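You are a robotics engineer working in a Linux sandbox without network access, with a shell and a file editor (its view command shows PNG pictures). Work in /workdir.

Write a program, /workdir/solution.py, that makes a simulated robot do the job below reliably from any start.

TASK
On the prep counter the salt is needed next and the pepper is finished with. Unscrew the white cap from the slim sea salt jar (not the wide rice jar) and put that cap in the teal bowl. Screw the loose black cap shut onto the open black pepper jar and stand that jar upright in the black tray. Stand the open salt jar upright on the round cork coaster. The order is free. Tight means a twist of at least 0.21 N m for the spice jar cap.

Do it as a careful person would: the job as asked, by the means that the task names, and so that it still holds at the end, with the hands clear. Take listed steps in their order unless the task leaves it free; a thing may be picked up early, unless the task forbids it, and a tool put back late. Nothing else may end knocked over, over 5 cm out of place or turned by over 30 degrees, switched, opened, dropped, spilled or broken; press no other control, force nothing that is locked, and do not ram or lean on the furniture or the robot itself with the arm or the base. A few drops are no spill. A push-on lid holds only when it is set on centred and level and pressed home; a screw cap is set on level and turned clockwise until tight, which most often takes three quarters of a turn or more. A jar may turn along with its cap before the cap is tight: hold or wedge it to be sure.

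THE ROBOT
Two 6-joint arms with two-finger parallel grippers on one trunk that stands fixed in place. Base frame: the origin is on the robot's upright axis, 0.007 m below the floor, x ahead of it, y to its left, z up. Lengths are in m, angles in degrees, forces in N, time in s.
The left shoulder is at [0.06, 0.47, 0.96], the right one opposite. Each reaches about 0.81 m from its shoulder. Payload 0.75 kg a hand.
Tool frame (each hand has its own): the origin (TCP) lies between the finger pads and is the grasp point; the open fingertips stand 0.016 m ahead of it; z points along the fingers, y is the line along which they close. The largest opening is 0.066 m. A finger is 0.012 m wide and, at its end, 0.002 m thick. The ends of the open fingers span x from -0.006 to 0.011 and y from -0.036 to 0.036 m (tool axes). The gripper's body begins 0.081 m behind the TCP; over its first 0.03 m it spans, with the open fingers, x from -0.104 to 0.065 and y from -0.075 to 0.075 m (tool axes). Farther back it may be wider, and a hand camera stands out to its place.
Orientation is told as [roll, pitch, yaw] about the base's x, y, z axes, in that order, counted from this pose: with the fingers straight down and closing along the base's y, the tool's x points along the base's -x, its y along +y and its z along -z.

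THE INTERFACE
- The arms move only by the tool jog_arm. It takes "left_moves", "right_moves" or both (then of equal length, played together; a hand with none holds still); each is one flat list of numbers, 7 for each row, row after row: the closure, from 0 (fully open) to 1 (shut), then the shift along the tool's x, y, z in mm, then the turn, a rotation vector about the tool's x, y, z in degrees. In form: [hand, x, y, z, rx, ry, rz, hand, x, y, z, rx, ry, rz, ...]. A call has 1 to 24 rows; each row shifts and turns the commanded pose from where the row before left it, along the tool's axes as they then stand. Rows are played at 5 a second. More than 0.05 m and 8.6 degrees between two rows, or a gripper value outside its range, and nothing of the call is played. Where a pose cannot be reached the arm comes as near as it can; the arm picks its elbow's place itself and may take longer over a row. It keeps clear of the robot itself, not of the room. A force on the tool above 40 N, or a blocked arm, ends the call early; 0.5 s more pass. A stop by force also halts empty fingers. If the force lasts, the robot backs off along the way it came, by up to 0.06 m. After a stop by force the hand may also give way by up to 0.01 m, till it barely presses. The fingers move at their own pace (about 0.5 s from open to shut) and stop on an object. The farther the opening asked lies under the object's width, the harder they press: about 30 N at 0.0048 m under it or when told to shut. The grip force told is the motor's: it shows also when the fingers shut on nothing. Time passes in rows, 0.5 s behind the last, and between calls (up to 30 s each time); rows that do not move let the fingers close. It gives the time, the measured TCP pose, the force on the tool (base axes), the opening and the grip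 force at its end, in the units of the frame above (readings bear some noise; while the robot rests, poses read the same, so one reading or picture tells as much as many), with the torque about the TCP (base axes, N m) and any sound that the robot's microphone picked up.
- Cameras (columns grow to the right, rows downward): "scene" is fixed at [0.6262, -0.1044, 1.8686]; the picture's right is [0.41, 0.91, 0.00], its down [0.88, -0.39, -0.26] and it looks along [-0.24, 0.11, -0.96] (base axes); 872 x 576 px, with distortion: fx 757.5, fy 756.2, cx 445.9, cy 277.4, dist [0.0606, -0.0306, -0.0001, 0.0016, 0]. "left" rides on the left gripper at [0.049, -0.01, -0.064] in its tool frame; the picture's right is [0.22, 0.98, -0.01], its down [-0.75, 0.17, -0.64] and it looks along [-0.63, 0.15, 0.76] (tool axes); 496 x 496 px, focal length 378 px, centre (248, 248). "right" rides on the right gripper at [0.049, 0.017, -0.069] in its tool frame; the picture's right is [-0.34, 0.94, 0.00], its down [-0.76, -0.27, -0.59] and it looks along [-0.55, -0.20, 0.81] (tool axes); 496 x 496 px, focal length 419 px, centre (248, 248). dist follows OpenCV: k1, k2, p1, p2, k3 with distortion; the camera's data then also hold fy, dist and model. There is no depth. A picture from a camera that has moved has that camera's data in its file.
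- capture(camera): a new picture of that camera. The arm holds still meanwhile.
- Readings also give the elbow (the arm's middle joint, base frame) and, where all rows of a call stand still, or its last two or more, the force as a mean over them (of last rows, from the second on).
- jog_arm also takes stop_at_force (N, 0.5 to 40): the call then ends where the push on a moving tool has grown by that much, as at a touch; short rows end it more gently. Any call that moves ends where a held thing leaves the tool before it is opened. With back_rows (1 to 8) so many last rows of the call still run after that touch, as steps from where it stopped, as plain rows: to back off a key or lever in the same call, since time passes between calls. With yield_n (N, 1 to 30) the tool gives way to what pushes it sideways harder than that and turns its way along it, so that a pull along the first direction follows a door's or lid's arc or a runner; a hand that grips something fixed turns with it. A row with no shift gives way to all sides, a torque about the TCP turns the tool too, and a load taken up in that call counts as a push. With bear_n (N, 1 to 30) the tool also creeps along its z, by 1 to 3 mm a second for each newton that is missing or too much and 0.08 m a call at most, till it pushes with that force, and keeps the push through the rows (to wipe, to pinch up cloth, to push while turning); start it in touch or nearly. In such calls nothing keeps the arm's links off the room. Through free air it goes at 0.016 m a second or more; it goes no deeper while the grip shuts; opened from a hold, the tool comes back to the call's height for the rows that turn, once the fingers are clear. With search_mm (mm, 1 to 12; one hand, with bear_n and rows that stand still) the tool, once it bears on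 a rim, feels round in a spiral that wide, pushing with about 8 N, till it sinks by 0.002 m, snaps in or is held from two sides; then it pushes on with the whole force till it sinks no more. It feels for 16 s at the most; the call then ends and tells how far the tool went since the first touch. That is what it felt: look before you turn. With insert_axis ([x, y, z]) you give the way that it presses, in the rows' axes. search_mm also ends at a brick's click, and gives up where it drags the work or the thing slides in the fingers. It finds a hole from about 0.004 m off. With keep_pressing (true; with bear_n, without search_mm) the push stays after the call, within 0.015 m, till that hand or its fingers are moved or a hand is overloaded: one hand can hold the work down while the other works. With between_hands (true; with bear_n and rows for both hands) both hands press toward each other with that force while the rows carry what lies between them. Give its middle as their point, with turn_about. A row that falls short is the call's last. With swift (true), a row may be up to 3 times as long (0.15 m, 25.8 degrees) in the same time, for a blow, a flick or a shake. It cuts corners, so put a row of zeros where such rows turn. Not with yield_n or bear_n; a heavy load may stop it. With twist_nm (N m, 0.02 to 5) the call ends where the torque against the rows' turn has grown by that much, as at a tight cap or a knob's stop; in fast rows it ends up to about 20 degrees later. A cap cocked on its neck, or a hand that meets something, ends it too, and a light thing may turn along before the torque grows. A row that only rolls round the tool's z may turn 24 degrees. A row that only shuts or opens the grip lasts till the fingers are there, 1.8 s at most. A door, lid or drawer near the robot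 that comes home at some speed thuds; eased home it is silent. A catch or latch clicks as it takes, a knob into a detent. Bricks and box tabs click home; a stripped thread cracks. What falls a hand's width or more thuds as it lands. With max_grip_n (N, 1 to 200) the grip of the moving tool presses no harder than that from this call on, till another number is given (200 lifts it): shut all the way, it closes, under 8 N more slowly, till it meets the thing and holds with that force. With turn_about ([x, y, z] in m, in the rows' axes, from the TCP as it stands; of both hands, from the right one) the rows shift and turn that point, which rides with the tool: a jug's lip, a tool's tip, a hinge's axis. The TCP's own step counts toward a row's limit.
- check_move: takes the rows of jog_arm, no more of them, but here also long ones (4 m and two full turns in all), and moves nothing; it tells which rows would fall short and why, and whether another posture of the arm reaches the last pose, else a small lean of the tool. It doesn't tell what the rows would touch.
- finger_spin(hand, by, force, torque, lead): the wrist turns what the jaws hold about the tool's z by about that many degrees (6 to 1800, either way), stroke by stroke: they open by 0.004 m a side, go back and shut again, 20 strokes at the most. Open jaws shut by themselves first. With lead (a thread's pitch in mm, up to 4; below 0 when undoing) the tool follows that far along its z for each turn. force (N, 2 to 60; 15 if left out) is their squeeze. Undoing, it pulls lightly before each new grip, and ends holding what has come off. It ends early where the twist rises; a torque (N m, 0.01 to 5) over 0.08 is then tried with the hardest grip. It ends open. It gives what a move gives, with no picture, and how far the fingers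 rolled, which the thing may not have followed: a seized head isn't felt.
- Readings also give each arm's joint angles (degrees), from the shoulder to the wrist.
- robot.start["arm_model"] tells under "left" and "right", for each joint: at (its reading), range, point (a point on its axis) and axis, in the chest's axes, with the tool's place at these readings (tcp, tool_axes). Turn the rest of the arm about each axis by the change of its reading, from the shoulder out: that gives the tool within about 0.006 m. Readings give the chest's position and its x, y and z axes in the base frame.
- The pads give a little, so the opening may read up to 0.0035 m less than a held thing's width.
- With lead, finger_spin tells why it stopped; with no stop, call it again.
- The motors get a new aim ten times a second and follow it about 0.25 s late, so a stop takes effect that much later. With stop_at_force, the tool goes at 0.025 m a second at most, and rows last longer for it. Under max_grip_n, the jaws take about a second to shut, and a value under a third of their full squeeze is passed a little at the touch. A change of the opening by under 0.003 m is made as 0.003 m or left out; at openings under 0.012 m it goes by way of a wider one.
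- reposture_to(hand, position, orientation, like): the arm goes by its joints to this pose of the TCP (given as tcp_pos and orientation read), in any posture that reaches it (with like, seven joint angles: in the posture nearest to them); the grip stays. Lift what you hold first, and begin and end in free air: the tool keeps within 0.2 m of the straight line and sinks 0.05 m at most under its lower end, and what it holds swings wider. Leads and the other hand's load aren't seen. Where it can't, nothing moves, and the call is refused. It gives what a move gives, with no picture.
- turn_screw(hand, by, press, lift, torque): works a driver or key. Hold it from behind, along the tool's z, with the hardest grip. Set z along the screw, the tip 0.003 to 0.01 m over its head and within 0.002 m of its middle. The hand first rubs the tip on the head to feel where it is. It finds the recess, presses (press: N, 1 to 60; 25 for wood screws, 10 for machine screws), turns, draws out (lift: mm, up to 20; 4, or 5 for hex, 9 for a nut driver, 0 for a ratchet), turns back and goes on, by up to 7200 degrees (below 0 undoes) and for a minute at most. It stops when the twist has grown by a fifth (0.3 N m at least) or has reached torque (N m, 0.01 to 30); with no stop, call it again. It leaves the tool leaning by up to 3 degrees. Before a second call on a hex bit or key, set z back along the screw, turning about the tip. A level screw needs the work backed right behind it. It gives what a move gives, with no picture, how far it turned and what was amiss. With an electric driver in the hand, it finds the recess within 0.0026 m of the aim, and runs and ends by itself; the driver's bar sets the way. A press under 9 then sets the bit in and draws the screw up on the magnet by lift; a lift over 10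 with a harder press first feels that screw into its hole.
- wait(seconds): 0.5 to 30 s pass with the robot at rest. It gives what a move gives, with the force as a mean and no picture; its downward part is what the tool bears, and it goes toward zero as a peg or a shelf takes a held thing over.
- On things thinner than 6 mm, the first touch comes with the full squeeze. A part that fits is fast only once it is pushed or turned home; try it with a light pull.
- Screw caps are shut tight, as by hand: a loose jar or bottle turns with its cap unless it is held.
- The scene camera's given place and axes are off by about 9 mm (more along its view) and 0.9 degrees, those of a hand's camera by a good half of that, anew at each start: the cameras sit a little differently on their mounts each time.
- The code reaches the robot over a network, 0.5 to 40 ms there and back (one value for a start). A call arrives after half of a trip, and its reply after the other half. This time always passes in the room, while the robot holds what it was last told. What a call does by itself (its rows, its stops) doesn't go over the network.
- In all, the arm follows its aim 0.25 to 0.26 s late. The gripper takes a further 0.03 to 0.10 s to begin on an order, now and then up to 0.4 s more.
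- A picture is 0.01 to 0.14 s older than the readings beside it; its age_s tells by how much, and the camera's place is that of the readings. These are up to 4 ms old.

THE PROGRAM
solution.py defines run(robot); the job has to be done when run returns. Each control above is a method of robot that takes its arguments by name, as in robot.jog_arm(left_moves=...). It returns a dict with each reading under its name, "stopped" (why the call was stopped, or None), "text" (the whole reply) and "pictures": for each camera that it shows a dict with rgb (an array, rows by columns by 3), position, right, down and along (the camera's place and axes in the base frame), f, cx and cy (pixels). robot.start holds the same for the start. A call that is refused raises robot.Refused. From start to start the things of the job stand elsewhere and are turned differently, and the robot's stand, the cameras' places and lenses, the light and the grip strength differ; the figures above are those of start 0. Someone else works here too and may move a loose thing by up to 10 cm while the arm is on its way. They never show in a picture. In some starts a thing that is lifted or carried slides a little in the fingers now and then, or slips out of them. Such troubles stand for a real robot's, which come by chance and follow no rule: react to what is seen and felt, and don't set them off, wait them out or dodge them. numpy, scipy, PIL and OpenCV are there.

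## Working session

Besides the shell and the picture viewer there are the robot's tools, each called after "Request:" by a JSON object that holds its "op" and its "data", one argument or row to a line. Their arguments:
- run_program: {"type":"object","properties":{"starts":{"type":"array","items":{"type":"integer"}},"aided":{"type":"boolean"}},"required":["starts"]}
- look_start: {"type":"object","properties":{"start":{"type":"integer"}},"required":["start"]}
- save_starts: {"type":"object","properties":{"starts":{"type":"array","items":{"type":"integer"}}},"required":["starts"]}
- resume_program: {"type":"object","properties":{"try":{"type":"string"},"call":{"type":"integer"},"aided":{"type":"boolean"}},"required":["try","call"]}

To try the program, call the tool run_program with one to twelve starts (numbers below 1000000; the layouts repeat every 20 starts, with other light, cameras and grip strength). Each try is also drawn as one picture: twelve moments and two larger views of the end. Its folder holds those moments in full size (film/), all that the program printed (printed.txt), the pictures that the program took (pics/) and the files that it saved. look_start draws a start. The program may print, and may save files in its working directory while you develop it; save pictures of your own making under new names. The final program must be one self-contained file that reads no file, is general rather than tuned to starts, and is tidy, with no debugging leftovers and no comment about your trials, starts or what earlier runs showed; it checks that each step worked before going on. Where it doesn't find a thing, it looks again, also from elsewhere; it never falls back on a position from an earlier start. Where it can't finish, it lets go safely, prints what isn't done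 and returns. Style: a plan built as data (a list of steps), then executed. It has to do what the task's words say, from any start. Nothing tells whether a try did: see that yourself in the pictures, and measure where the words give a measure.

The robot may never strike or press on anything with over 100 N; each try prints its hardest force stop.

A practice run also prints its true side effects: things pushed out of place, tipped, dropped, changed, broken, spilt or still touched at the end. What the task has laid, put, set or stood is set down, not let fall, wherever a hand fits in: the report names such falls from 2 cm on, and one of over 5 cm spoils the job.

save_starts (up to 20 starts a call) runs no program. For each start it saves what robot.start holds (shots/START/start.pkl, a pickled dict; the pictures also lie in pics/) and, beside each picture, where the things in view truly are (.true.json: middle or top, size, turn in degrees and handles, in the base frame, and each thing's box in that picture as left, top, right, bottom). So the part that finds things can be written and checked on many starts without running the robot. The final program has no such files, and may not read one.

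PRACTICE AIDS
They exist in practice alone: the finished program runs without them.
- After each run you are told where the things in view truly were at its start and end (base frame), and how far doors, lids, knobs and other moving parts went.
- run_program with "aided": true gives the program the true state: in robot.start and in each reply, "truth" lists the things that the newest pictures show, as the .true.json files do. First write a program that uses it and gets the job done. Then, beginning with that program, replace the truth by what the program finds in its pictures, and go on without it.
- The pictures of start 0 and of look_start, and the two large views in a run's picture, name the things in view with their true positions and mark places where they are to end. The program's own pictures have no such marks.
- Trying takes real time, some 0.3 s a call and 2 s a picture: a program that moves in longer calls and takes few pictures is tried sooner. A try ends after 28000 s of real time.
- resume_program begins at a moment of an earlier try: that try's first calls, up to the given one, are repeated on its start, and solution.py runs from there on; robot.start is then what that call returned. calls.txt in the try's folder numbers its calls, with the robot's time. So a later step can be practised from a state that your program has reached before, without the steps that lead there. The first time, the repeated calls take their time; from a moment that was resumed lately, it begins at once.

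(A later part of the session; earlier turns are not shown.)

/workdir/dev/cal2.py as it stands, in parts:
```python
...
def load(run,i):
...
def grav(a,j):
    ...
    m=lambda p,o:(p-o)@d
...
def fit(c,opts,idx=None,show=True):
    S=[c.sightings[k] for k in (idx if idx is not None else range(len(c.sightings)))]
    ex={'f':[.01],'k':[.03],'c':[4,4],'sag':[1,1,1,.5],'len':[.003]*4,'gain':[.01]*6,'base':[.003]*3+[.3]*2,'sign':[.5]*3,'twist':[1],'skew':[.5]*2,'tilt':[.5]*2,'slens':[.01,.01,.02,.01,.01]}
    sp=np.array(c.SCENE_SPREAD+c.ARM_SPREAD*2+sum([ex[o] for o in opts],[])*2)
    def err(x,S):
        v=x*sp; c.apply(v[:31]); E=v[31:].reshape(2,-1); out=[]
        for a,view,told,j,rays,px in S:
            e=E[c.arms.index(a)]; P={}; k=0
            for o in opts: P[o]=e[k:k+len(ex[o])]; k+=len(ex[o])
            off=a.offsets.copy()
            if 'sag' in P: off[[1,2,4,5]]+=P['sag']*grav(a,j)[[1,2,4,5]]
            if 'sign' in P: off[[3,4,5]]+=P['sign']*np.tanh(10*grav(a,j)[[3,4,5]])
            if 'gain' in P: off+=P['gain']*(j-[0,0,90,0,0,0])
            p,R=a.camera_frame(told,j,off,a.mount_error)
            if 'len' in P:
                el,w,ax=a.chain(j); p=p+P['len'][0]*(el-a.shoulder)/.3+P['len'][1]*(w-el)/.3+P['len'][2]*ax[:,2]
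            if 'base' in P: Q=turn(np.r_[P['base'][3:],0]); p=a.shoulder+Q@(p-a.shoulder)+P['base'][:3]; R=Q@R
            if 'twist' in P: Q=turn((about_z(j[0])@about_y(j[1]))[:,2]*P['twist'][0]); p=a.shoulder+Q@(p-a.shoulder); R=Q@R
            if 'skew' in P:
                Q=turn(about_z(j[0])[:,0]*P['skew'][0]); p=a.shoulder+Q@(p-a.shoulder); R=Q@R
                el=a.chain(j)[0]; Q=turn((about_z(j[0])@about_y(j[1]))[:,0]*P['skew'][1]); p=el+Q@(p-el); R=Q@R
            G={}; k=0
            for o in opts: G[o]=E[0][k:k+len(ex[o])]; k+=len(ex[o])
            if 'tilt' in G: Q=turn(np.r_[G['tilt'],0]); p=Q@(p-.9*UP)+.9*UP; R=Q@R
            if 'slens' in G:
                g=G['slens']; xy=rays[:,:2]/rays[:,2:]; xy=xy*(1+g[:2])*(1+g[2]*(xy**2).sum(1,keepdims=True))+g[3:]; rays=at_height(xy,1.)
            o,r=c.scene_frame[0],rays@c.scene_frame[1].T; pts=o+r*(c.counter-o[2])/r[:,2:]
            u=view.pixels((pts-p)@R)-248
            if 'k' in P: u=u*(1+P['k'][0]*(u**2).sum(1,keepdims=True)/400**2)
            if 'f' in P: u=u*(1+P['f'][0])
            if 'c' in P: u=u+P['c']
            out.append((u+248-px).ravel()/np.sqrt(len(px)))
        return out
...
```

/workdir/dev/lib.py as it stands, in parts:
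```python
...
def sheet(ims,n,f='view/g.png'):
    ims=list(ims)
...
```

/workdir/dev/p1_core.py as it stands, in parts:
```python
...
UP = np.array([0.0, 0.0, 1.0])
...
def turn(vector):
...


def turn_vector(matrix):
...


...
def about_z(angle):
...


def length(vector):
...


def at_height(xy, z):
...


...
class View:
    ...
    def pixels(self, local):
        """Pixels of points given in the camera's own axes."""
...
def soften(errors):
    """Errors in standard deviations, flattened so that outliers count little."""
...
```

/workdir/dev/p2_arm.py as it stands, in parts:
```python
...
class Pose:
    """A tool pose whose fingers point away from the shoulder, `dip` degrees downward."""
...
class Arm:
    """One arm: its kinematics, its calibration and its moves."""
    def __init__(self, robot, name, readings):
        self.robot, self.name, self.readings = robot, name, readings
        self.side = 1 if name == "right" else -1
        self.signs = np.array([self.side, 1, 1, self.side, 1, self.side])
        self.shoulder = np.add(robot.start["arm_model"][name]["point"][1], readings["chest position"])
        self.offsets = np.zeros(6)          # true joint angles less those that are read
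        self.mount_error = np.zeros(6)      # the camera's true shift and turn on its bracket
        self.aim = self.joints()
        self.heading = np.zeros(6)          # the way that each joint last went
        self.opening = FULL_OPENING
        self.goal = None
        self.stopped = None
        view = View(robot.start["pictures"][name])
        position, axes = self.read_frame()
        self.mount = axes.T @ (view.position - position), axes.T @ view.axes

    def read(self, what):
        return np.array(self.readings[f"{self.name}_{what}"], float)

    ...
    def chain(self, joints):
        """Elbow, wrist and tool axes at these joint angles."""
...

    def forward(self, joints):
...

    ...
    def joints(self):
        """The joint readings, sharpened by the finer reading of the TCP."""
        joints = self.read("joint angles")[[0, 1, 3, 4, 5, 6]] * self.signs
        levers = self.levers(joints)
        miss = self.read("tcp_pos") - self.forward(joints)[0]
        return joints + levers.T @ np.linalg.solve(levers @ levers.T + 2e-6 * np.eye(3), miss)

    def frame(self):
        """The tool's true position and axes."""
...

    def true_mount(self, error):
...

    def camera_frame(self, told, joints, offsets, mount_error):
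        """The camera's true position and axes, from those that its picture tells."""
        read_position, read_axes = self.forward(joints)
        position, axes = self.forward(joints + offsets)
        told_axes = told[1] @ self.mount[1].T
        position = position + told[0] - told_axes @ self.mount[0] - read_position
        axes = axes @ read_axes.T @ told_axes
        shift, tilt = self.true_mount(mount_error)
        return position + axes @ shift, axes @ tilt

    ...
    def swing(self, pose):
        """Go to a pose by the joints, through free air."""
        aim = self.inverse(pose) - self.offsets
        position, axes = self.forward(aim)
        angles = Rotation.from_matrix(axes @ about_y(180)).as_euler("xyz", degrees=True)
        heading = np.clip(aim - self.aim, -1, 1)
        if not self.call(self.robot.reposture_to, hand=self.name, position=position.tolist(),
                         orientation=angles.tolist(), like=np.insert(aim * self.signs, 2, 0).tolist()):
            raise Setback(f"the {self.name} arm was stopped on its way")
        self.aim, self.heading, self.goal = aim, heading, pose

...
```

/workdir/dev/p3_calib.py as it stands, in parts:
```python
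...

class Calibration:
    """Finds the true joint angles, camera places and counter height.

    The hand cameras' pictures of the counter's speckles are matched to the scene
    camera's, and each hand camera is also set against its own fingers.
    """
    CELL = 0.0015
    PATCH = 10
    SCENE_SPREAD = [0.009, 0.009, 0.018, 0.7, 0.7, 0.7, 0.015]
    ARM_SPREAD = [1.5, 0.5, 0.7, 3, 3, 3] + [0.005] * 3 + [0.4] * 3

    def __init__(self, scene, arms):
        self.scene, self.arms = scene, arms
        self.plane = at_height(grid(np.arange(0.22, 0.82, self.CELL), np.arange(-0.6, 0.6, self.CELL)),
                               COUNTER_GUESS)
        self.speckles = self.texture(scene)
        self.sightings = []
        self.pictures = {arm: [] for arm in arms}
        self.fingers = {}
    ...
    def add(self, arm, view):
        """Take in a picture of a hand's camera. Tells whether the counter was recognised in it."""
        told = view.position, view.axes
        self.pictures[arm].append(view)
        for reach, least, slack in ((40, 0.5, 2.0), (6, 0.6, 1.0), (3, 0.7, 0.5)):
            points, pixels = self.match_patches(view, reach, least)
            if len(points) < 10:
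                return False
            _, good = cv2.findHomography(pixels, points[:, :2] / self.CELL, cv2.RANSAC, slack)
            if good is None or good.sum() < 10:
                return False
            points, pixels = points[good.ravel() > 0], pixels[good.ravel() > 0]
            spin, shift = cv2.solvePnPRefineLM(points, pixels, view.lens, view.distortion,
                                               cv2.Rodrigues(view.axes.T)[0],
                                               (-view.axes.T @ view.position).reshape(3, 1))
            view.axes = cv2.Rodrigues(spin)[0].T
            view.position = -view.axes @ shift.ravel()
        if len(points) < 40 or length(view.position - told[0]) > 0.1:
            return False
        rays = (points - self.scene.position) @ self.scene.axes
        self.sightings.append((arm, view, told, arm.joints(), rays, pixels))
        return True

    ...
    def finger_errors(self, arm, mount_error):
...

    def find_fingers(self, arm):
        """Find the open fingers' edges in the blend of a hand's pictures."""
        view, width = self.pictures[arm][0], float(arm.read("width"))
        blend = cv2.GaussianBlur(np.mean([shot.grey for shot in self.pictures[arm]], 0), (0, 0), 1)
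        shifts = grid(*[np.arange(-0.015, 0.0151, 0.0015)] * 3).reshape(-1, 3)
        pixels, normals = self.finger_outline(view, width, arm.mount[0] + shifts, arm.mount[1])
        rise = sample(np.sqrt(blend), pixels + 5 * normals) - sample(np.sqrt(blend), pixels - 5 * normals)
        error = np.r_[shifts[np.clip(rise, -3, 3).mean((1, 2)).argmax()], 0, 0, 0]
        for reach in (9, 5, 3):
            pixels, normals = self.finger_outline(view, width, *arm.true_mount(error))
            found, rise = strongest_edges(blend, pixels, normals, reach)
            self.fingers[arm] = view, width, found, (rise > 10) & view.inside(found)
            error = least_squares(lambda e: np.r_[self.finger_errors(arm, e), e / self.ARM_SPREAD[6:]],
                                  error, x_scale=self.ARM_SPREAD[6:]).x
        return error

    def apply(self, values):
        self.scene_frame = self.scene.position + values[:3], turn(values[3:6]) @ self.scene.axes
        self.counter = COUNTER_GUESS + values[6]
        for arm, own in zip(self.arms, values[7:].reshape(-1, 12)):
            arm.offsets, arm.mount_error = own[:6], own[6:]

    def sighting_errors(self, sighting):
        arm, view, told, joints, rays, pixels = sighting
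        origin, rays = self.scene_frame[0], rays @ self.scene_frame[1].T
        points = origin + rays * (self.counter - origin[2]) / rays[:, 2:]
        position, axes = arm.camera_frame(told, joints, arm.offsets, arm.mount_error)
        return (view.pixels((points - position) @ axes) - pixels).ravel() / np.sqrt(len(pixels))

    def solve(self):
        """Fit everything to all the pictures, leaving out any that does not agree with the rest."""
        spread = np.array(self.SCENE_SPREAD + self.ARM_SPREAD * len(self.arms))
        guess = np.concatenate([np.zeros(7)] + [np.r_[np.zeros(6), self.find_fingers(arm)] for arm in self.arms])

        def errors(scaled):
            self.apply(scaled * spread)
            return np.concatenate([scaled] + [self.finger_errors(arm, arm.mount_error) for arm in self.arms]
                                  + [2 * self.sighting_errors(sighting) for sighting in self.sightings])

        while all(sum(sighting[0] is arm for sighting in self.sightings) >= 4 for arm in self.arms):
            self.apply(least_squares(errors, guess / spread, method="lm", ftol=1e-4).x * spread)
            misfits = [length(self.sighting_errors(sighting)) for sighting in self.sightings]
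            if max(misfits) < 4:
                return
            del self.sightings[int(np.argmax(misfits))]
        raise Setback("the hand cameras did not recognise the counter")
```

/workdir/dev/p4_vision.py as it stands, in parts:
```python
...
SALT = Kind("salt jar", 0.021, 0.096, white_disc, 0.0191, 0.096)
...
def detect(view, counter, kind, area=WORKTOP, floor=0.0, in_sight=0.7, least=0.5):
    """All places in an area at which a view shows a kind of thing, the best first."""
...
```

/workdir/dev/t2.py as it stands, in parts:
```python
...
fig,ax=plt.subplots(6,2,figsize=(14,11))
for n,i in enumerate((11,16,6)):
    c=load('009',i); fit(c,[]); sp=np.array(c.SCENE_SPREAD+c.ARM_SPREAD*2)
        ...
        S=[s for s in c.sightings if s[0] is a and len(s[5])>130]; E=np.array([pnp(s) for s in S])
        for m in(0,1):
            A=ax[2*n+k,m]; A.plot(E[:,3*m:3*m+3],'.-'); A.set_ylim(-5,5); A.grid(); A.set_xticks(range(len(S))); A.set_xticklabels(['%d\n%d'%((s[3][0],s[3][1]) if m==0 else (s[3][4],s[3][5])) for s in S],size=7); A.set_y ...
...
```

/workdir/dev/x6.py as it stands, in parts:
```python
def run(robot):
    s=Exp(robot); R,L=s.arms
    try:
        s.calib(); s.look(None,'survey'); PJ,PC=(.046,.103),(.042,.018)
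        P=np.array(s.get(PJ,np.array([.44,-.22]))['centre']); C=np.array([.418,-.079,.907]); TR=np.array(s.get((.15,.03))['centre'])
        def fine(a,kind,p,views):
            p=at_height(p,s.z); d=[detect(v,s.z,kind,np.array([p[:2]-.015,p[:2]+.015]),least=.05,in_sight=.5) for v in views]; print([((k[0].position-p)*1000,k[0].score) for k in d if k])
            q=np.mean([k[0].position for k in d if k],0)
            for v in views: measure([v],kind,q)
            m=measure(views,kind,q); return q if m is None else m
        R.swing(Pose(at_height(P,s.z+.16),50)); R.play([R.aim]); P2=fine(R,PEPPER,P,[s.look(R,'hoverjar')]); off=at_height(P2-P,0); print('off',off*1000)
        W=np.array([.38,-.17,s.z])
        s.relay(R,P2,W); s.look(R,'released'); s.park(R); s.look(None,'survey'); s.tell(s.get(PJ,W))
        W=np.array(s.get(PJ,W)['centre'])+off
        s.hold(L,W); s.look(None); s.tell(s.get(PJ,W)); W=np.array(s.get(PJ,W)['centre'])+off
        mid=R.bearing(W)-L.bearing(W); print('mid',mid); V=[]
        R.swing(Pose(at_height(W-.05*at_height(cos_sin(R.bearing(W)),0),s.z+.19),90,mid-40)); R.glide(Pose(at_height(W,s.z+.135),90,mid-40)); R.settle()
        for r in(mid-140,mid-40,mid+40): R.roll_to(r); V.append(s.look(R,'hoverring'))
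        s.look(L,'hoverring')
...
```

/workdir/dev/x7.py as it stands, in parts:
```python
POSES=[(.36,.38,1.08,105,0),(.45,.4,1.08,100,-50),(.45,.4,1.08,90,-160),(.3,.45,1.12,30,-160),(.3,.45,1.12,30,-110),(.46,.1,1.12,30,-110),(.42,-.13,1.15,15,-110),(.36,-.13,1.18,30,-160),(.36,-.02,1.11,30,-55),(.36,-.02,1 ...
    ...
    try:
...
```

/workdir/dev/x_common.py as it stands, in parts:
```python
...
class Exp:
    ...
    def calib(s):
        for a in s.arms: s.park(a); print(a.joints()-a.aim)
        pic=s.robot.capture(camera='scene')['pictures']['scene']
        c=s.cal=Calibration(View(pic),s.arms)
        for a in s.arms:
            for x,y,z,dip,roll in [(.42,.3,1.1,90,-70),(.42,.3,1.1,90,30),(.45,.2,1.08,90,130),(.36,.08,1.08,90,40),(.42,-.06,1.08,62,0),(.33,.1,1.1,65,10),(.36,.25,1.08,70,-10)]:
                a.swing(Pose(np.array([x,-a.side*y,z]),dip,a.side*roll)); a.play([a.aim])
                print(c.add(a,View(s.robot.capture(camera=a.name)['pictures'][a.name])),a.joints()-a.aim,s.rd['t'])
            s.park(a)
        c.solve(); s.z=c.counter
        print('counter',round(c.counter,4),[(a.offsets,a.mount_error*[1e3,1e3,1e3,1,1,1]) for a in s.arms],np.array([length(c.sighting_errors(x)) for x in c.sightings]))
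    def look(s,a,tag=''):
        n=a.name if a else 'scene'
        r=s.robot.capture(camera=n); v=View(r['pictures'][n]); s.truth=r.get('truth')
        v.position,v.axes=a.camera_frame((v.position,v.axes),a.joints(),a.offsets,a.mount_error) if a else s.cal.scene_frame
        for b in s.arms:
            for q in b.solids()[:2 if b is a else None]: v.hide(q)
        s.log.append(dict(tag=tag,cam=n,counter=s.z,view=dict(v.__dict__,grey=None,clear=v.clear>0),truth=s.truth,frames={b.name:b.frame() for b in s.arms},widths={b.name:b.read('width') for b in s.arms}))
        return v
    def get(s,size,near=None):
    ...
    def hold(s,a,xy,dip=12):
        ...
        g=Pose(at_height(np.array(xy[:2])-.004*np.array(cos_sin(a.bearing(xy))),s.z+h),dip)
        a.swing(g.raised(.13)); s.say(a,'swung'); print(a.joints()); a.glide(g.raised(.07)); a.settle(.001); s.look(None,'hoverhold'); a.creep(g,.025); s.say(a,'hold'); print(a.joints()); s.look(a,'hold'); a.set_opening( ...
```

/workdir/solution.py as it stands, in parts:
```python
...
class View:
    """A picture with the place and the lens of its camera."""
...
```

View /workdir/view/g.png

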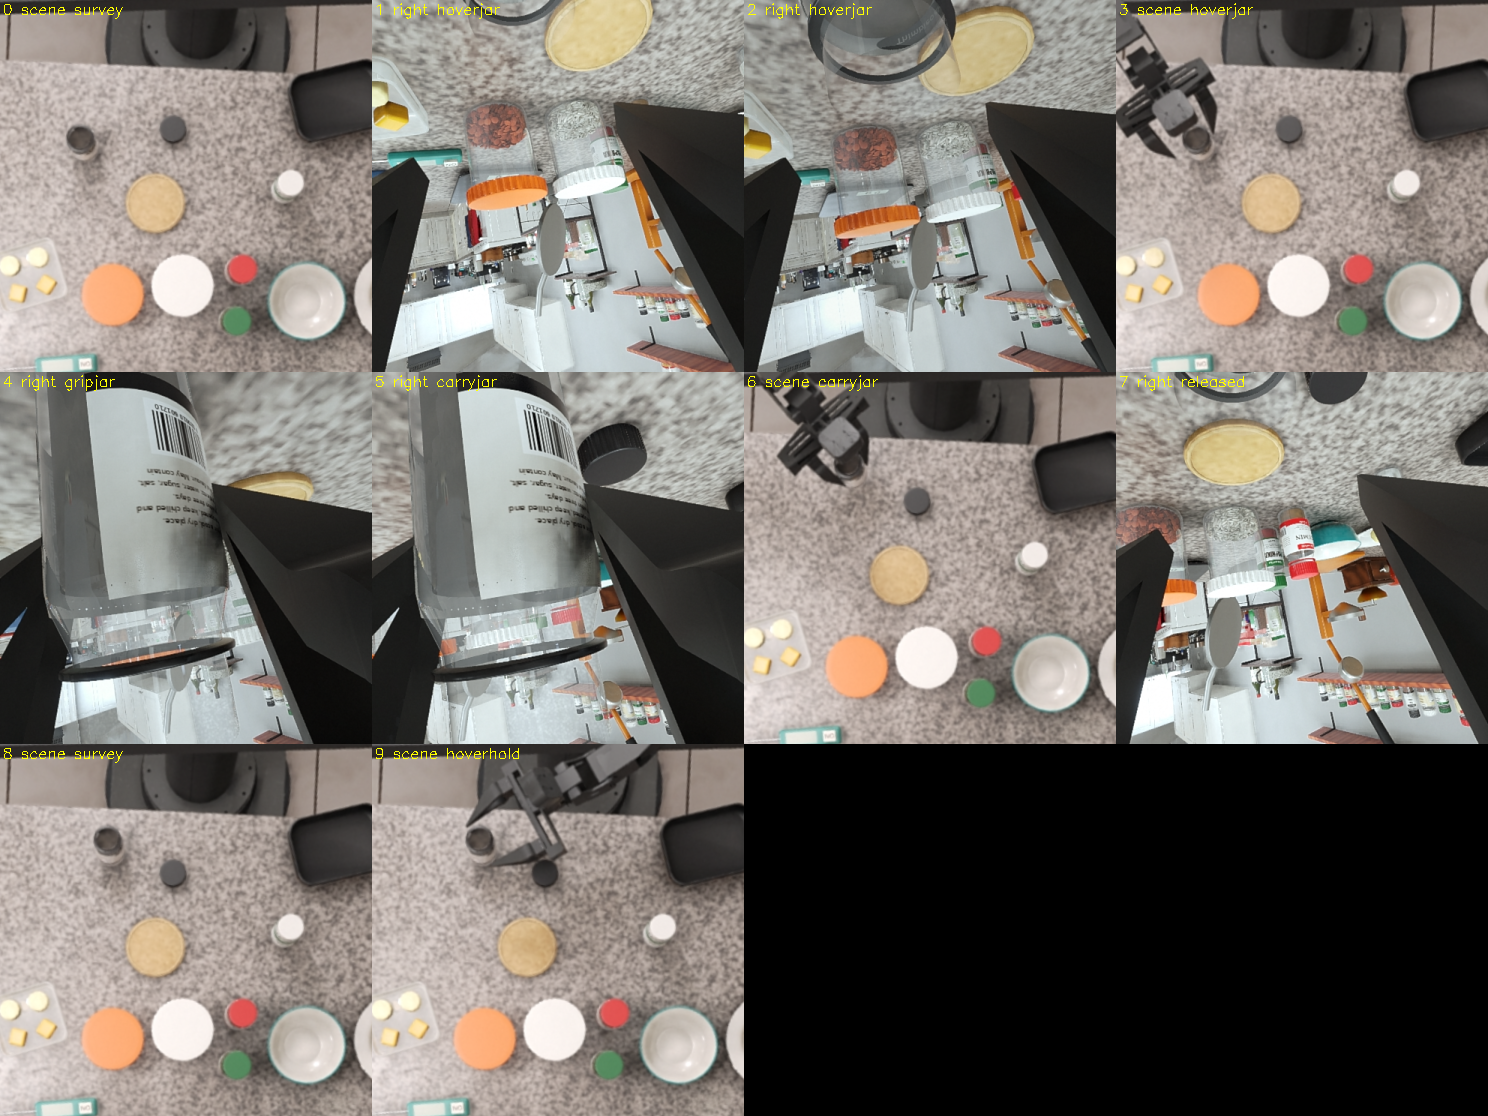

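```bash
cd /workdir && python3 - <<'E'
s=open('dev/t2.py').read().split('\n')
s=[l for l in s if 'plt' not in l]
i=[k for k,l in enumerate(s) if 'for m in(0,1)' in l][0]
s[i:]=["        for s_,e_ in zip(S,E): print(a.name[0],s_[3].round(0).astype(int),e_[:3].round(1),(e_[3:]/5).round(1))"]
open('dev/t2.py','w').write('\n'.join(s).replace('(11,16,6)','(11,)'))
E
python3 dev/t2.py
```

```text
   [] dz 5.9 rms 1.46 max 5.41 [] [-0.3  -0.88] [-0.41 -0.66]
[array([ 1.4 , -0.39, -0.09,  0.3 , -2.03, -0.97]), array([ 2.39, -0.5 ,  0.35, -2.93,  4.  , -2.47])]
r [ 17   1  87   0 108   0] [ 1.4 -1.  -0.7] [-0.2  0.1  0.1]
r [ 10  15  68   0 108 -50] [ 0.8 -0.1 -1.4] [-0.3  0.1  0. ]
r [  10   10   77    0   96 -160] [ 0.8 -0.4 -1.1] [-0.2  0.1  0.1]
r [   5  -59  139    0   41 -160] [ 0.3 -0.5  1.6] [-0.3  0.1  0.1]
r [   5  -59  139   -1   41 -109] [ 0.5 -0.6  1.7] [-0.3  0.1  0.1]
r [  43    3   95    0   23 -110] [ 0.2 -0.2 -0.5] [ 0.1 -0.   0.2]
r [  59   32   56    0   18 -110] [-1.7  0.3  0.2] [ 0.2 -0.   0.2]
r [  63   34   36    0   50 -160] [-2.6 -0.7 -0.6] [ 0.2 -0.1  0. ]
r [ 59  11  88   0  23 -56] [-0.9 -0.1  1. ] [ 0.2 -0.1  0.2]
r [59 36 36  0 89  0] [-2.1  0.  -0.5] [ 0.2 -0.1 -0.1]
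r [56 42 30  0 74  0] [-2.9 -0.2 -1.4] [ 0.1 -0.1 -0.1]
r [61 50 21  0 61 20] [-2.2  1.   0.5] [ 0.1 -0.2  0.1]
r [ 59  34  55   0  19 110] [-1.9  0.6 -0.1] [ 0.1 -0.1  0.1]
r [ 63  35  37   0  50 110] [-2.3 -0.7 -0.3] [ 0.2 -0.1 -0. ]
r [ 51  -8 109   1  22 110] [ 0.1 -0.5  0.7] [ 0.1 -0.1  0.2]
r [ 40  15  71   0  50 160] [-0.1 -1.  -1.6] [0.2 0.  0.1]
r [ 31 -19 118   0  22 110] [ 0.4 -0.4  0. ] [-0.   0.1  0.2]
r [ 32  13  70   0  98 160] [ 0.9 -1.1 -1.5] [0.1 0.2 0. ]
r [ 49  32  41   0 108 -20] [-0.7 -0.4 -1. ] [ 0.  -0.1 -0.1]
r [48  2 86  0 94 60] [ 0.1 -0.9  0.9] [ 0.1 -0.1  0.1]
l [-16   1  87   0 107   0] [ 1.3  1.3 -0.5] [0.2 0.1 0.1]
l [-10  15  68   0 108  50] [ 0.6  0.7 -1.2] [0.2 0.1 0.1]
l [ -5 -58 139   0  41 160] [0.7 0.4 1. ] [0.  0.1 0.1]
l [ -4 -59 139  -1  41 111] [0.5 0.6 0.8] [-0.1  0.   0.1]
l [-43   3  95   1  24 109] [ 0.2  0.5 -0. ] [-0.2 -0.  -0.4]
l [-59  32  56   0  19 110] [-1.   0.5 -0.1] [-0.2 -0.1 -0.6]
l [-63  34  37   0  50 160] [-1.1  1.3  0.4] [-0.1  0.1 -0.1]
l [-58  36  36   0  89   0] [-1.4  1.4 -0.4] [ 0.  -0.1  0.1]
l [-56  42  30   0  74   0] [-2.2  0.9 -1.2] [ 0.1 -0.1 -0. ]
l [-61  49  21   0  61 -20] [-4.8 -4.9 -0.8] [ 0.1 -0.1 -0.4]
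l [ -59   34   55    0   18 -110] [-1.5 -0.2 -0.5] [-0.2 -0.1 -0.4]
l [ -63   34   37    0   50 -110] [-1.6  1.2 -0.4] [-0.  -0.1  0. ]
l [ -51   -8  109    0   21 -110] [-0.4  0.2  0.7] [-0.3 -0.3 -0.4]
l [ -40   15   71    0   50 -160] [-0.5  0.7 -1.1] [ 0.1 -0.  -0.1]
l [ -32  -19  118    0   22 -110] [0.2 0.4 0.1] [-0.2 -0.1 -0.3]
l [-49  32  42   0 108  20] [-0.4  1.7 -1. ] [ 0.  -0.   0.1]
l [-49   2  86   0  94 -60] [0.2 1.9 0.1] [ 0.  -0.1  0.1]
```

```bash
cd /workdir && python3 - <<'E'
s=open('dev/cal2.py').read()
s=s.replace("'slens':[.01,.01,.02,.01,.01]}","'slens':[.01,.01,.02,.01,.01],'poly':[.01]*18,'lin':[],'harm':[.5]*12}")
s=s.replace("            if 'slens' in G:","""            if 'poly' in G:
                xy=rays[:,:2]/rays[:,2:]; X,Y=xy.T; rays=at_height(xy+np.c_[X,Y,X*X,X*Y,Y*Y,X**3,X*X*Y,X*Y*Y,Y**3]@G['poly'].reshape(9,2),1.)
            if 'slens' in G:""")
s=s.replace("            p,R=a.camera_frame(told,j,off,a.mount_error)\n","""            if 'harm' in P: off+=P['harm'][:6]*np.cos(np.radians(j))+P['harm'][6:]*np.sin(np.radians(j))
            p,R=a.camera_frame(told,j,off,a.mount_error)
""")
open('dev/cal2.py','w').write(s)
E
cat > dev/t2.py <<'E'
import sys; sys.path.insert(0,'dev')
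from cal2 import *
c=load('009',11)
if sys.argv[1]=='a': print(fit(c,['poly']).round(1))
else:
    fit(c,[]); ims=[]
    for k in(30,31,11):
        a,view,told,j,rays,px=c.sightings[k]; im=view.rgb.copy(); e=c.sighting_errors(c.sightings[k]).reshape(-1,2)*np.sqrt(len(px))
        for u,d in zip(px,e): cv2.line(im,tuple(u.astype(int)),tuple((u+d).astype(int)),(255,0,0))
        ims.append(im)
    sheet(ims,3)
E
export OMP_NUM_THREADS=1; (python3 dev/t2.py a > /tmp/a.txt 2>&1 &  python3 dev/t2.py b > /tmp/b.txt 2>&1; wait); cat /tmp/a.txt /tmp/b.txt
```

```text
   ['poly'] dz 6.2 rms 1.41 max 5.17 [0.001, -0.002, 0.005, 0.003, -0.003, 0.004, 0.003, -0.007, 0.001, 0.004, -0.005, -0.007, 0.003, 0.005, 0.002, -0.001, -0.001, 0.0, 0.0, 0.0, 0.0, 0.0, 0.0, 0.0, 0.0, 0.0, 0.0, 0.0, 0.0, 0.0, 0.0, 0.0, 0.0, 0.0, 0.0, 0.0] [-0.27 -1.  ] [-0.36 -0.78]
[1.  0.9 0.7 1.5 1.  0.6 0.7 0.6 0.9 0.9 1.3 1.8 1.  1.  0.5 1.  0.6 0.6 1.1 0.6 0.9 0.6 0.4 0.8 1.3 1.7 2.1 1.2 1.2 1.5 1.8 5.2 1.2 2.1 1.4 2.2 0.9 0.5 0.8 0.9 1.3]
   [] dz 5.9 rms 1.46 max 5.41 [] [-0.3  -0.88] [-0.41 -0.66]
```

View /workdir/view/g.png

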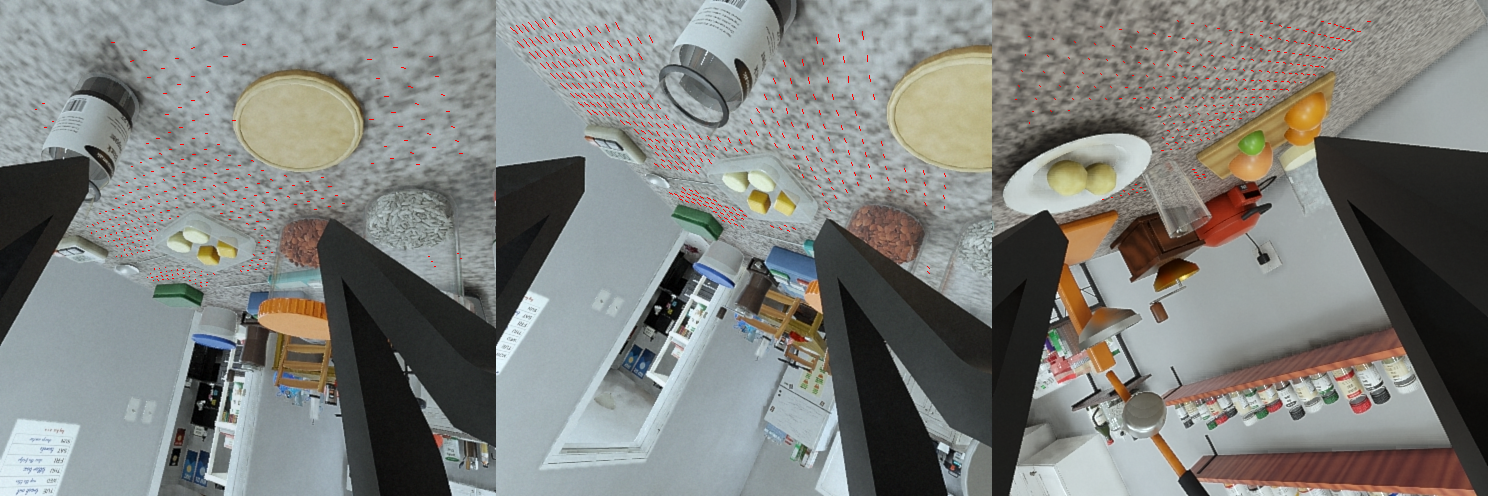

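```bash
cd /workdir && cat > dev/t2.py <<'E'
import sys; sys.path.insert(0,'dev')
from cal2 import *
c=load('009',int(sys.argv[1])); fit(c,[]); S=[s for s in c.sightings if len(s[5])>130]
def pnp(sg,frame):
    a,view,told,j,rays,px=sg; o,r=frame[0],rays@frame[1].T; pts=o+r*(c.z-o[2])/r[:,2:]
    _,spin,shift=cv2.solvePnP(pts,px,view.lens,view.distortion); 
    R=cv2.Rodrigues(spin)[0].T; p=-R@shift.ravel()
    f=lambda x:(view.pixels((pts-p-x[:3]/1000)@turn(x[3:])@R)-px).ravel()
    x=gn(f,6,2); return p+x[:3]/1000,turn(x[3:])@R,f(x)
def gn(f,n,it=4,h=1e-2):
    x=np.zeros(n)
    for k in range(it):
        r=f(x); J=np.array([(f(x+e*h)-r)/h for e in np.eye(n)]).T; x=x-np.linalg.lstsq(J,r,rcond=None)[0]
    return x
f0=c.scene_frame; mid=np.array([.5,0,c.z]); f0=(f0[0]+(c.z-c.counter)*UP,f0[1])
fr=lambda x:(mid+turn(np.r_[x,0])@(f0[0]-mid),turn(np.r_[x,0])@f0[1])
x=gn(lambda x:np.concatenate([pnp(s,fr(x))[2] for s in S]),2,2,.1); print('tilt',x)
P=[pnp(s,fr(x)) for s in S]
for a in c.arms:
    I=[k for k,s in enumerate(S) if s[0] is a]
    def f(y): return np.r_[np.ravel([turn_vector(P[k][1]@a.camera_frame(S[k][2],S[k][3],y[:6],np.r_[0,0,0,y[6:]])[1].T)@about_z(S[k][3][0]) for k in I]),y*1e-3]
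    y=gn(f,9); print(a.name,'rot only',y,f(y)[:-9].std()); er=f(y)[:-9].reshape(-1,3)
    def g(y): return np.r_[np.ravel([(mid+(P[k][0]-mid)*(1+y[6]/100)+np.r_[y[7:9],0]/1000-a.camera_frame(S[k][2],S[k][3],y[:6],a.mount_error)[0])@about_z(S[k][3][0])*1000 for k in I]),y*1e-2]
    y=gn(g,9); print('pos only',y,g(y)[:-9].std())
    if a.name=='left' and len(sys.argv)>2:
        for k,e,q in zip(I,er,g(y)[:-9].reshape(-1,3)): print(S[k][3].round().astype(int),e.round(2),q.round(1))
E
export OMP_NUM_THREADS=1; (python3 dev/t2.py 11 v > /tmp/a.txt 2>&1 &  python3 dev/t2.py 16 > /tmp/b.txt 2>&1; wait); cat /tmp/a.txt /tmp/b.txt
```

```text
   [] dz 5.9 rms 1.46 max 5.41 [] [-0.3  -0.88] [-0.41 -0.66]
tilt [-0.02 -0.03]
right rot only [  1.71  -0.08  -0.08   0.18  -2.34  39.08  -0.29  -0.25 -40.12] 0.1052961386670742
pos only [ 1.63 -0.08 -0.52  0.2  -2.12 -0.62  0.67  0.63  3.41] 0.5435671810467438
left rot only [ 2.02 -0.62 -0.62 -2.68  5.03 -3.51  0.09  0.15  0.55] 0.12374717056410382
pos only [ 2.36 -0.18 -0.06 -2.95  4.09 -2.83  0.47  1.64 -2.86] 0.9426179108633557
[-16   1  87   0 107   0] [-0.07  0.1   0.15] [ 0.3  0.2 -0.4]
[-10  15  68   0 108  50] [-0.06  0.09  0.11] [-0.1  0.4 -0.7]
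[ -5 -58 139   0  41 160] [0.07 0.13 0.19] [-0.3 -0.4 -0. ]
[ -4 -59 139  -1  41 111] [ 0.05 -0.02  0.27] [-0.8 -0.2 -0.5]
[-43   3  95   1  24 109] [-0.11 -0.12 -0.2 ] [ 0.5 -0.  -0.2]
[-59  32  56   0  19 110] [-0.02 -0.17 -0.29] [0.7 0.4 0.4]
[-63  34  37   0  50 160] [ 0.02  0.04 -0.05] [0.7 1.2 1.1]
[-58  36  36   0  89   0] [ 0.01 -0.05  0.07] [0.  1.2 0.2]
[-56  42  30   0  74   0] [ 0.15 -0.07  0.05] [-0.6  0.8 -0.5]
[-61  49  21   0  61 -20] [ 0.28 -0.02 -0.26] [-2.5 -4.8 -0.3]
[ -59   34   55    0   18 -110] [ 0.01  0.01 -0.12] [ 0.2 -0.3  0.2]
[ -63   34   37    0   50 -110] [0.1  0.07 0.09] [0.2 1.2 0.4]
[ -51   -8  109    0   21 -110] [-0.17 -0.09 -0.18] [ 0.  -0.7  0.4]
[ -40   15   71    0   50 -160] [ 0.06  0.07 -0.  ] [ 0.1  0.2 -0.5]
[ -32  -19  118    0   22 -110] [-0.06  0.04 -0.04] [-0.1 -0.8 -0.4]
[-49  32  42   0 108  20] [-0.17 -0.03  0.07] [ 0.5  1.2 -0.3]
[-49   2  86   0  94 -60] [-0.2   0.05  0.14] [0.7 0.9 0.2]
   [] dz 0.0 rms 0.57 max 1.01 [] [ 0.16 -0.38] [-0.59  0.61]
tilt [0.02 0.15]
right rot only [ -0.14  -0.04  -0.04  -0.37   0.83 -13.16   0.44  -0.35  13.53] 0.02530057276519329
pos only [-0.16  0.19 -0.49 -0.3   1.06  0.05 -0.02  0.17  0.17] 0.21887887048284732
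left rot only [  -0.6     0.16    0.16    0.44   -1.7  -111.26    0.61    0.16  110.7 ] 0.10207911617061391
pos only [-0.41 -0.5   0.28  0.29 -1.38 -0.61  0.07 -0.98 -0.22] 0.46137806694702244
```

```bash
cd /workdir && python3 - <<'E'
s=open('dev/p3_calib.py').read()
s=s.replace('''class Calibration:
''','''class Sighting:
    """Points of the counter that both the scene camera and a hand's camera show."""
    WOBBLE = np.array([0.0007] * 3 + [0.12] * 3)       # how far a hand's camera strays from any model
    BLUR = 0.025                                       # pixels, in the mean of all matches

    def __init__(self, arm, view, told, scene, points, pixels):
        self.arm, self.view, self.told, self.joints = arm, view, told, arm.joints()
        self.rays, self.pixels = (points - scene.position) @ scene.axes, pixels
        level = self.misses(points, view.position, view.axes)
        self.sway = np.array([self.misses(points, view.position + step[:3], turn(step[3:]) @ view.axes) - level
                              for step in np.diag(self.WOBBLE)]).T
        self.explain = np.linalg.solve(self.sway.T @ self.sway + np.eye(6), self.sway.T)

    def misses(self, points, position, axes):
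        misses = self.view.pixels((points - position) @ axes) - self.pixels
        return misses.ravel() / (self.BLUR * np.sqrt(len(points)))

    def errors(self, scene_frame, counter):
        """How far the camera is from where the model has it, then what is left in the pixels."""
        origin, rays = scene_frame[0], self.rays @ scene_frame[1].T
        camera = self.arm.camera_frame(self.told, self.joints)
        misses = self.misses(origin + rays * (counter - origin[2]) / rays[:, 2:], *camera)
        stray = self.explain @ misses
        return np.r_[stray, misses - self.sway @ stray]


class Calibration:
''')
s=s.replace('''        rays = (points - self.scene.position) @ self.scene.axes
        self.sightings.append((arm, view, told, arm.joints(), rays, pixels))
''','''        self.sightings.append(Sighting(arm, view, told, self.scene, points, pixels))
''')
a=s.index('    def sighting_errors'); b=s.index('    def solve')
s=s[:a]+s[b:]
s=s.replace('''+ [2 * self.sighting_errors(sighting) for sighting in self.sightings])''','''+ [each.errors(self.scene_frame, self.counter) for each in self.sightings])''')
s=s.replace('sum(sighting[0] is arm for sighting in self.sightings) >= 4','sum(each.arm is arm for each in self.sightings) >= 4')
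s=s.replace('[length(self.sighting_errors(sighting)) for sighting in self.sightings]','[length(each.errors(self.scene_frame, self.counter)[:6]) for each in self.sightings]').replace('max(misfits) < 4','max(misfits) < 6')
open('dev/p3_calib.py','w').write(s)
s=open('dev/p2_arm.py').read()
s=s.replace('def camera_frame(self, told, joints, offsets, mount_error):','def camera_frame(self, told, joints):').replace('self.forward(joints + offsets)','self.forward(joints + self.offsets)').replace('self.true_mount(mount_error)','self.true_mount(self.mount_error)')
open('dev/p2_arm.py','w').write(s)
s=open('dev/x_common.py').read()
s=s.replace('a.joints(),a.offsets,a.mount_error)','a.joints())').replace('length(c.sighting_errors(x))','length(x.errors(c.scene_frame,c.counter)[:6])')
open('dev/x_common.py','w').write(s)
E
cat > dev/t2.py <<'E'
import sys; sys.path.insert(0,'dev')
from cal2 import *
exec(open('dev/x7.py').read().split('def run')[0])
for arg in sys.argv[1:]:
    run,i=arg.split(':'); c=load(run,int(i)); A=list(c.sightings)
    for sub in [None,(0,2,4,6,8,9,12,14,17,19),(1,3,5,6,10,13,16,20),(0,1,9,10,17,19,20)][:1 if run=='004' else 4]:
        c.sightings=[s for s,p in zip(A,c.poses) if sub is None or POSES.index(p) in sub][::3 if run=='004' else 1]; n=len(c.sightings); t=time.time(); c.solve(); t=time.time()-t
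        E=np.array([s.errors(c.scene_frame,c.counter)[:6]*s.WOBBLE for s in A]); v=copy.copy(c.scene); v.position,v.axes=c.scene_frame
        print(i,n,len(c.sightings),'dz %.1f'%((c.counter-c.z)*1000),'pos',E[:,:3].std(0)*1000,np.sort(length(E[:,:3]))[-2:]*1000,'rot',E[:,3:].std(0),'salt',(detect(v,c.counter,SALT)[0].position[:2]-c.T[0]['centre'][:2])*1000,'%.1fs'%t)
E
export OMP_NUM_THREADS=1; (python3 dev/t2.py 009:11 009:6 004:0 > /tmp/a.txt 2>&1 &  python3 dev/t2.py 009:16 004:2 004:8 > /tmp/b.txt 2>&1; wait); cat /tmp/a.txt /tmp/b.txt
```

```text
11 41 40 dz 7.2 pos [1.24 0.79 0.91] [2.34 6.24] rot [0.14 0.07 0.16] salt [-8.18 10.19] 1.3s
11 19 19 dz 5.8 pos [1.17 1.   1.01] [2.56 6.25] rot [0.13 0.08 0.15] salt [-8.27  9.46] 0.4s
11 16 16 dz 7.3 pos [1.25 0.79 0.89] [2.26 5.91] rot [0.15 0.06 0.17] salt [-7.76  9.98] 0.4s
11 14 14 dz 9.7 pos [1.4  0.86 0.95] [3.64 7.02] rot [0.17 0.08 0.18] salt [-9.21  9.27] 0.4s
6 39 39 dz -1.6 pos [0.41 0.3  0.39] [1.21 1.3 ] rot [0.1  0.09 0.04] salt [ 5.16 -4.37] 0.7s
6 18 18 dz -1.4 pos [0.4  0.31 0.5 ] [1.3  2.13] rot [0.1  0.09 0.04] salt [ 5.8  -4.68] 0.5s
6 16 16 dz -1.3 pos [0.42 0.31 0.41] [1.11 1.13] rot [0.1  0.1  0.04] salt [ 5.11 -4.4 ] 0.4s
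6 14 14 dz -1.5 pos [0.51 0.36 0.64] [2.24 2.53] rot [0.12 0.09 0.05] salt [ 5.37 -5.18] 0.3s
0 20 20 dz -1.6 pos [0.43 0.34 0.56] [1.24 1.38] rot [0.13 0.07 0.04] salt [ 2.47 -1.79] 0.4s
16 42 42 dz -0.1 pos [0.45 0.36 0.37] [1.36 1.43] rot [0.12 0.06 0.05] salt [-0.55 -1.82] 0.7s
16 20 20 dz -0.5 pos [0.45 0.43 0.37] [1.32 1.66] rot [0.12 0.07 0.05] salt [-0.74 -2.19] 0.4s
16 16 16 dz -0.4 pos [0.47 0.35 0.37] [1.46 1.56] rot [0.12 0.07 0.05] salt [-0.37 -2.08] 0.4s
16 14 14 dz 1.0 pos [0.57 0.52 0.36] [1.66 1.97] rot [0.14 0.07 0.06] salt [-1.06 -1.86] 0.4s
2 21 21 dz 2.3 pos [0.9  0.6  0.55] [2.39 2.5 ] rot [0.06 0.07 0.05] salt [ 1.15 -1.81] 0.5s
8 19 19 dz 2.9 pos [0.74 0.5  0.58] [2.91 2.93] rot [0.06 0.05 0.06] salt [-5.08 -6.52] 0.4s
```

```bash
cd /workdir && cat > dev/t2.py <<'E'
import sys; sys.path.insert(0,'dev')
from cal2 import *
ex={'shift':[.01]*3,'tilt':[.5]*2,'len':[.003]*3,'sag':[1,1,1,.5],'gain':[.01]*6,'sign':[.5]*3,'alpha':[.3],'tool':[.003]*3}
def fit2(c,opts):
    sp=np.array(c.SCENE_SPREAD+c.ARM_SPREAD*2+sum([ex[o] for o in opts],[])*2)
    def cf(a,told,j):
        P=a.P; keep=a.offsets; off=keep.copy()
        if 'sag' in P: off[[1,2,4,5]]+=P['sag']*grav(a,j)[[1,2,4,5]]
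        if 'sign' in P: off[[3,4,5]]+=P['sign']*np.tanh(10*grav(a,j)[[3,4,5]])
        if 'gain' in P: off+=P['gain']*(j-[0,0,90,0,0,0])
        a.offsets=off; p,R=Arm.camera_frame(a,told,j); a.offsets=keep
        if 'len' in P: el,w,ax=a.chain(j); p=p+P['len'][0]*(el-a.shoulder)/.3+P['len'][1]*(w-el)/.3+P['len'][2]*ax[:,2]
        if 'tool' in P: p=p+a.chain(j)[2]@P['tool']
        if 'alpha' in P: p=p+P['alpha']*(a.forward(j+off)[0]-a.forward(j)[0])
        if 'tilt' in P: Q=turn(np.r_[P['tilt'],0]); p=a.shoulder+Q@(p-a.shoulder); R=Q@R
        if 'shift' in P: p=p+P['shift']
        return p,R
    for a in c.arms: a.camera_frame=cf.__get__(a)
    def e(x):
        v=x*sp; c.apply(v[:31])
        for a,q in zip(c.arms,v[31:].reshape(2,-1)): a.P=dict(zip(opts,np.split(q,np.cumsum([len(ex[o]) for o in opts]))))
        E=[s.errors(c.scene_frame,c.counter) for s in c.sightings]
        return np.concatenate([x]+[c.finger_errors(a,a.mount_error) for a in c.arms]+[soften(q[:6]) for q in E]+[q[6:] for q in E])
    r=least_squares(e,np.r_[c.guess,np.zeros(len(sp)-31)]/sp,method='lm',ftol=1e-5); e(r.x)
    E=np.array([s.errors(c.scene_frame,c.counter)[:6]*s.WOBBLE for s in c.sightings]); v=copy.copy(c.scene); v.position,v.axes=c.scene_frame
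    print(opts,'%.0f dz %.1f'%(r.cost,(c.counter-c.z)*1000),np.median(abs(E),0)*[1e3,1e3,1e3,1,1,1],((detect(v,c.counter,SALT)[0].position[:2]-c.T[0]['centre'][:2])*1000).round(),(r.x[31:]*10).round(1))
for arg in sys.argv[1:]:
    run,i=arg.split(':'); c=load(run,int(i)); print(i)
    for o in([],['shift'],['alpha'],['len'],['sag'],['shift','sag','sign']): fit2(c,o)
E
export OMP_NUM_THREADS=1; (python3 dev/t2.py 009:11 004:8 > /tmp/a.txt 2>&1 &  python3 dev/t2.py  004:2  > /tmp/b.txt 2>&1; wait); cat /tmp/a.txt /tmp/b.txt
```

```text
11
[] 1158 dz 7.2 [0.62 0.38 0.57 0.1  0.04 0.07] [-8.  9.] []
['shift'] 1123 dz -0.1 [0.4  0.25 0.47 0.08 0.05 0.06] [-8.  0.] [-11.   -5.7  -2.2   4.3  -0.2  -1. ]
['alpha'] 1158 dz 6.9 [0.65 0.34 0.53 0.09 0.04 0.07] [-8.  9.] [-0.5  0.4]
['len'] 1124 dz 2.2 [0.37 0.25 0.45 0.09 0.05 0.07] [-10.   9.] [-5.4 -7.9 -3.3 -3.3 -6.7 -3.1]
['sag'] 1152 dz 7.4 [0.65 0.38 0.48 0.07 0.04 0.07] [-8.  9.] [-1.  -6.   0.3  0.1 -0.1 -6.  -0.3  1.3]
['shift', 'sag', 'sign'] 1111 dz -0.5 [0.39 0.28 0.37 0.07 0.04 0.06] [-8.  0.] [-11.2  -5.9  -2.   -1.3  -6.5   0.7   0.2   1.   -1.    0.8   4.4  -0.   -1.1  -0.1  -3.3   0.2   0.7   2.2  -1.8   1.9]
8
[] 1961 dz 3.8 [0.38 0.29 0.38 0.03 0.04 0.04] [-5. -7.] []
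['shift'] 1934 dz -1.9 [0.17 0.2  0.25 0.03 0.05 0.04] [-2. -0.] [ 6.   1.2 -2.  -2.9  7.2 -0.6]
['alpha'] 1960 dz 3.3 [0.38 0.27 0.36 0.02 0.04 0.04] [-5. -8.] [2.4 0.8]
['len'] 1939 dz -1.1 [0.19 0.18 0.27 0.02 0.05 0.04] [-6. -8.] [-8.1 -6.8 -2.5 -5.6 -4.4 -1.6]
['sag'] 1949 dz 3.5 [0.36 0.27 0.24 0.02 0.03 0.04] [-5. -7.] [ -2.4 -11.3   0.7   0.5  -1.2  -8.6   2.   -0.5]
['shift', 'sag', 'sign'] 1924 dz -2.1 [0.15 0.16 0.17 0.03 0.03 0.03] [-2. -1.] [ 5.8  1.2 -1.4 -2.3 -5.7 -1.3  0.7 -0.6 -0.2 -0.3 -2.9  7.  -0.9 -1.3 -3.5  0.1  1.4 -1.4 -2.1 -1. ]
2
[] 2167 dz 3.7 [0.55 0.24 0.4  0.04 0.03 0.03] [ 2. -2.] []
['shift'] 2120 dz 1.3 [0.21 0.17 0.19 0.03 0.04 0.03] [1. 5.] [ 2.4  0.3  3.3 -3.9  8.4  4. ]
['alpha'] 2165 dz 3.2 [0.62 0.29 0.37 0.03 0.03 0.03] [ 1. -2.] [-2.7 -3.5]
['len'] 2120 dz 0.7 [0.12 0.17 0.18 0.03 0.04 0.03] [-0. -1.] [-8.  -5.1 -6.3 -6.7 -8.  -7.5]
['sag'] 2163 dz 3.7 [0.51 0.27 0.36 0.03 0.03 0.03] [ 2. -2.] [-1.4 -7.4  1.   0.2  0.  -4.7  1.2  0.9]
['shift', 'sag', 'sign'] 2118 dz 1.0 [0.22 0.16 0.17 0.03 0.03 0.03] [1. 6.] [ 2.2  0.2  3.5 -1.   0.2 -1.1  1.8  0.5 -0.3 -0.3 -3.9  8.5  4.  -0.2  0.8 -0.7  0.3  0.2  0.6  0.2]
```

```bash
cd /workdir
python3 - <<'E'
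s=open('dev/p2_arm.py').read()
s=s.replace('''        self.shoulder = np.add(robot.start["arm_model"][name]["point"][1], readings["chest position"])
''','''        self.told_shoulder = np.add(robot.start["arm_model"][name]["point"][1], readings["chest position"])
        self.shift = np.zeros(3)            # the shoulder's true place less the one that is told
''')
s=s.replace('''    def read(self, what):''','''    @property
    def shoulder(self):
        return self.told_shoulder + self.shift

    def read(self, what):''')
s=s.replace('miss = self.read("tcp_pos") - self.forward(joints)[0]','miss = self.read("tcp_pos") + self.shift - self.forward(joints)[0]')
s=s.replace('position = position + told[0] - told_axes','position = position + told[0] + self.shift - told_axes')
s=s.replace('position=position.tolist(),','position=(position - self.shift).tolist(),')
open('dev/p2_arm.py','w').write(s)
s=open('dev/p3_calib.py').read()
s=s.replace('''    ARM_SPREAD = [1.5, 0.5, 0.7, 3, 3, 3] + [0.005] * 3 + [0.4] * 3
''','''    MOUNT_SPREAD = [0.005] * 3 + [0.4] * 3
    ARM_SPREAD = [1.5, 0.5, 0.7, 3, 3, 3] + MOUNT_SPREAD + [0.007, 0.007, 0.003]
    # Where a hand takes its pictures: x, y towards its own side, z, dip, roll.
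    STATIONS = [(0.45, 0.4, 1.08, 100, -50), (0.3, 0.45, 1.12, 30, -160), (0.46, 0.1, 1.13, 30, -110),
                (0.42, -0.13, 1.16, 15, -110), (0.36, -0.02, 1.09, 70, 0), (0.36, -0.13, 1.18, 30, 110),
                (0.42, 0.25, 1.13, 30, 110), (0.3, 0.2, 1.09, 90, 60), (0.38, 0.1, 1.08, 90, -20)]
''').replace('self.ARM_SPREAD[6:]','self.MOUNT_SPREAD')
s=s.replace('''values[7:].reshape(-1, 12)):
            arm.offsets, arm.mount_error = own[:6], own[6:]''','''values[7:].reshape(len(self.arms), -1)):
            arm.offsets, arm.mount_error, arm.shift = np.split(own, [6, 12])''')
s=s.replace('''        guess = np.concatenate([np.zeros(7)] + [np.r_[np.zeros(6), self.find_fingers(arm)] for arm in self.arms])''','''        guess = np.concatenate([np.zeros(7)] + [np.pad(self.find_fingers(arm), (6, 3)) for arm in self.arms])''')
open('dev/p3_calib.py','w').write(s)
s=open('dev/x_common.py').read()
a=s.index('for x,y,z,dip,roll in [(.42'); b=s.index(']:',a)
s=s[:a]+'for x,y,z,dip,roll in c.STATIONS'+s[b+1:]
s=s.replace("print(c.add(a,View(s.robot.capture(camera=a.name)['pictures'][a.name])),a.joints()-a.aim,s.rd['t'])","c.add(a,View(s.robot.capture(camera=a.name)['pictures'][a.name]))").replace("; print(a.joints()-a.aim)\n        pic","\n        pic")
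s=s.replace("print('counter',round(c.counter,4),[(a.offsets,a.mount_error*[1e3,1e3,1e3,1,1,1]) for a in s.arms],","print('CAL',(c.counter,[x.tolist() for x in c.scene_frame],[(a.offsets.tolist(),a.mount_error.tolist(),a.shift.tolist()) for a in s.arms])); print(")
open('dev/x_common.py','w').write(s)
s=open('dev/x6.py').read()
s=s.replace("s.calib(); s.look(None,'survey');","s.calib(); v=s.look(None,'survey');")
a=s.index("        R.swing(Pose(at_height(P,s.z+.16),50))"); b=s.index('\n',a)
s=s[:a]+"        off=at_height(detect(v,s.z,SALT)[0].position-s.get((.042,.093))['centre'],0); P2=P+off; print('off',off*1000,s.z)"+s[b:]
open('dev/x6.py','w').write(s)
E
cat dev/p[0-4]_*.py dev/x_common.py dev/x6.py > solution.py
```

```text
(no output)
```

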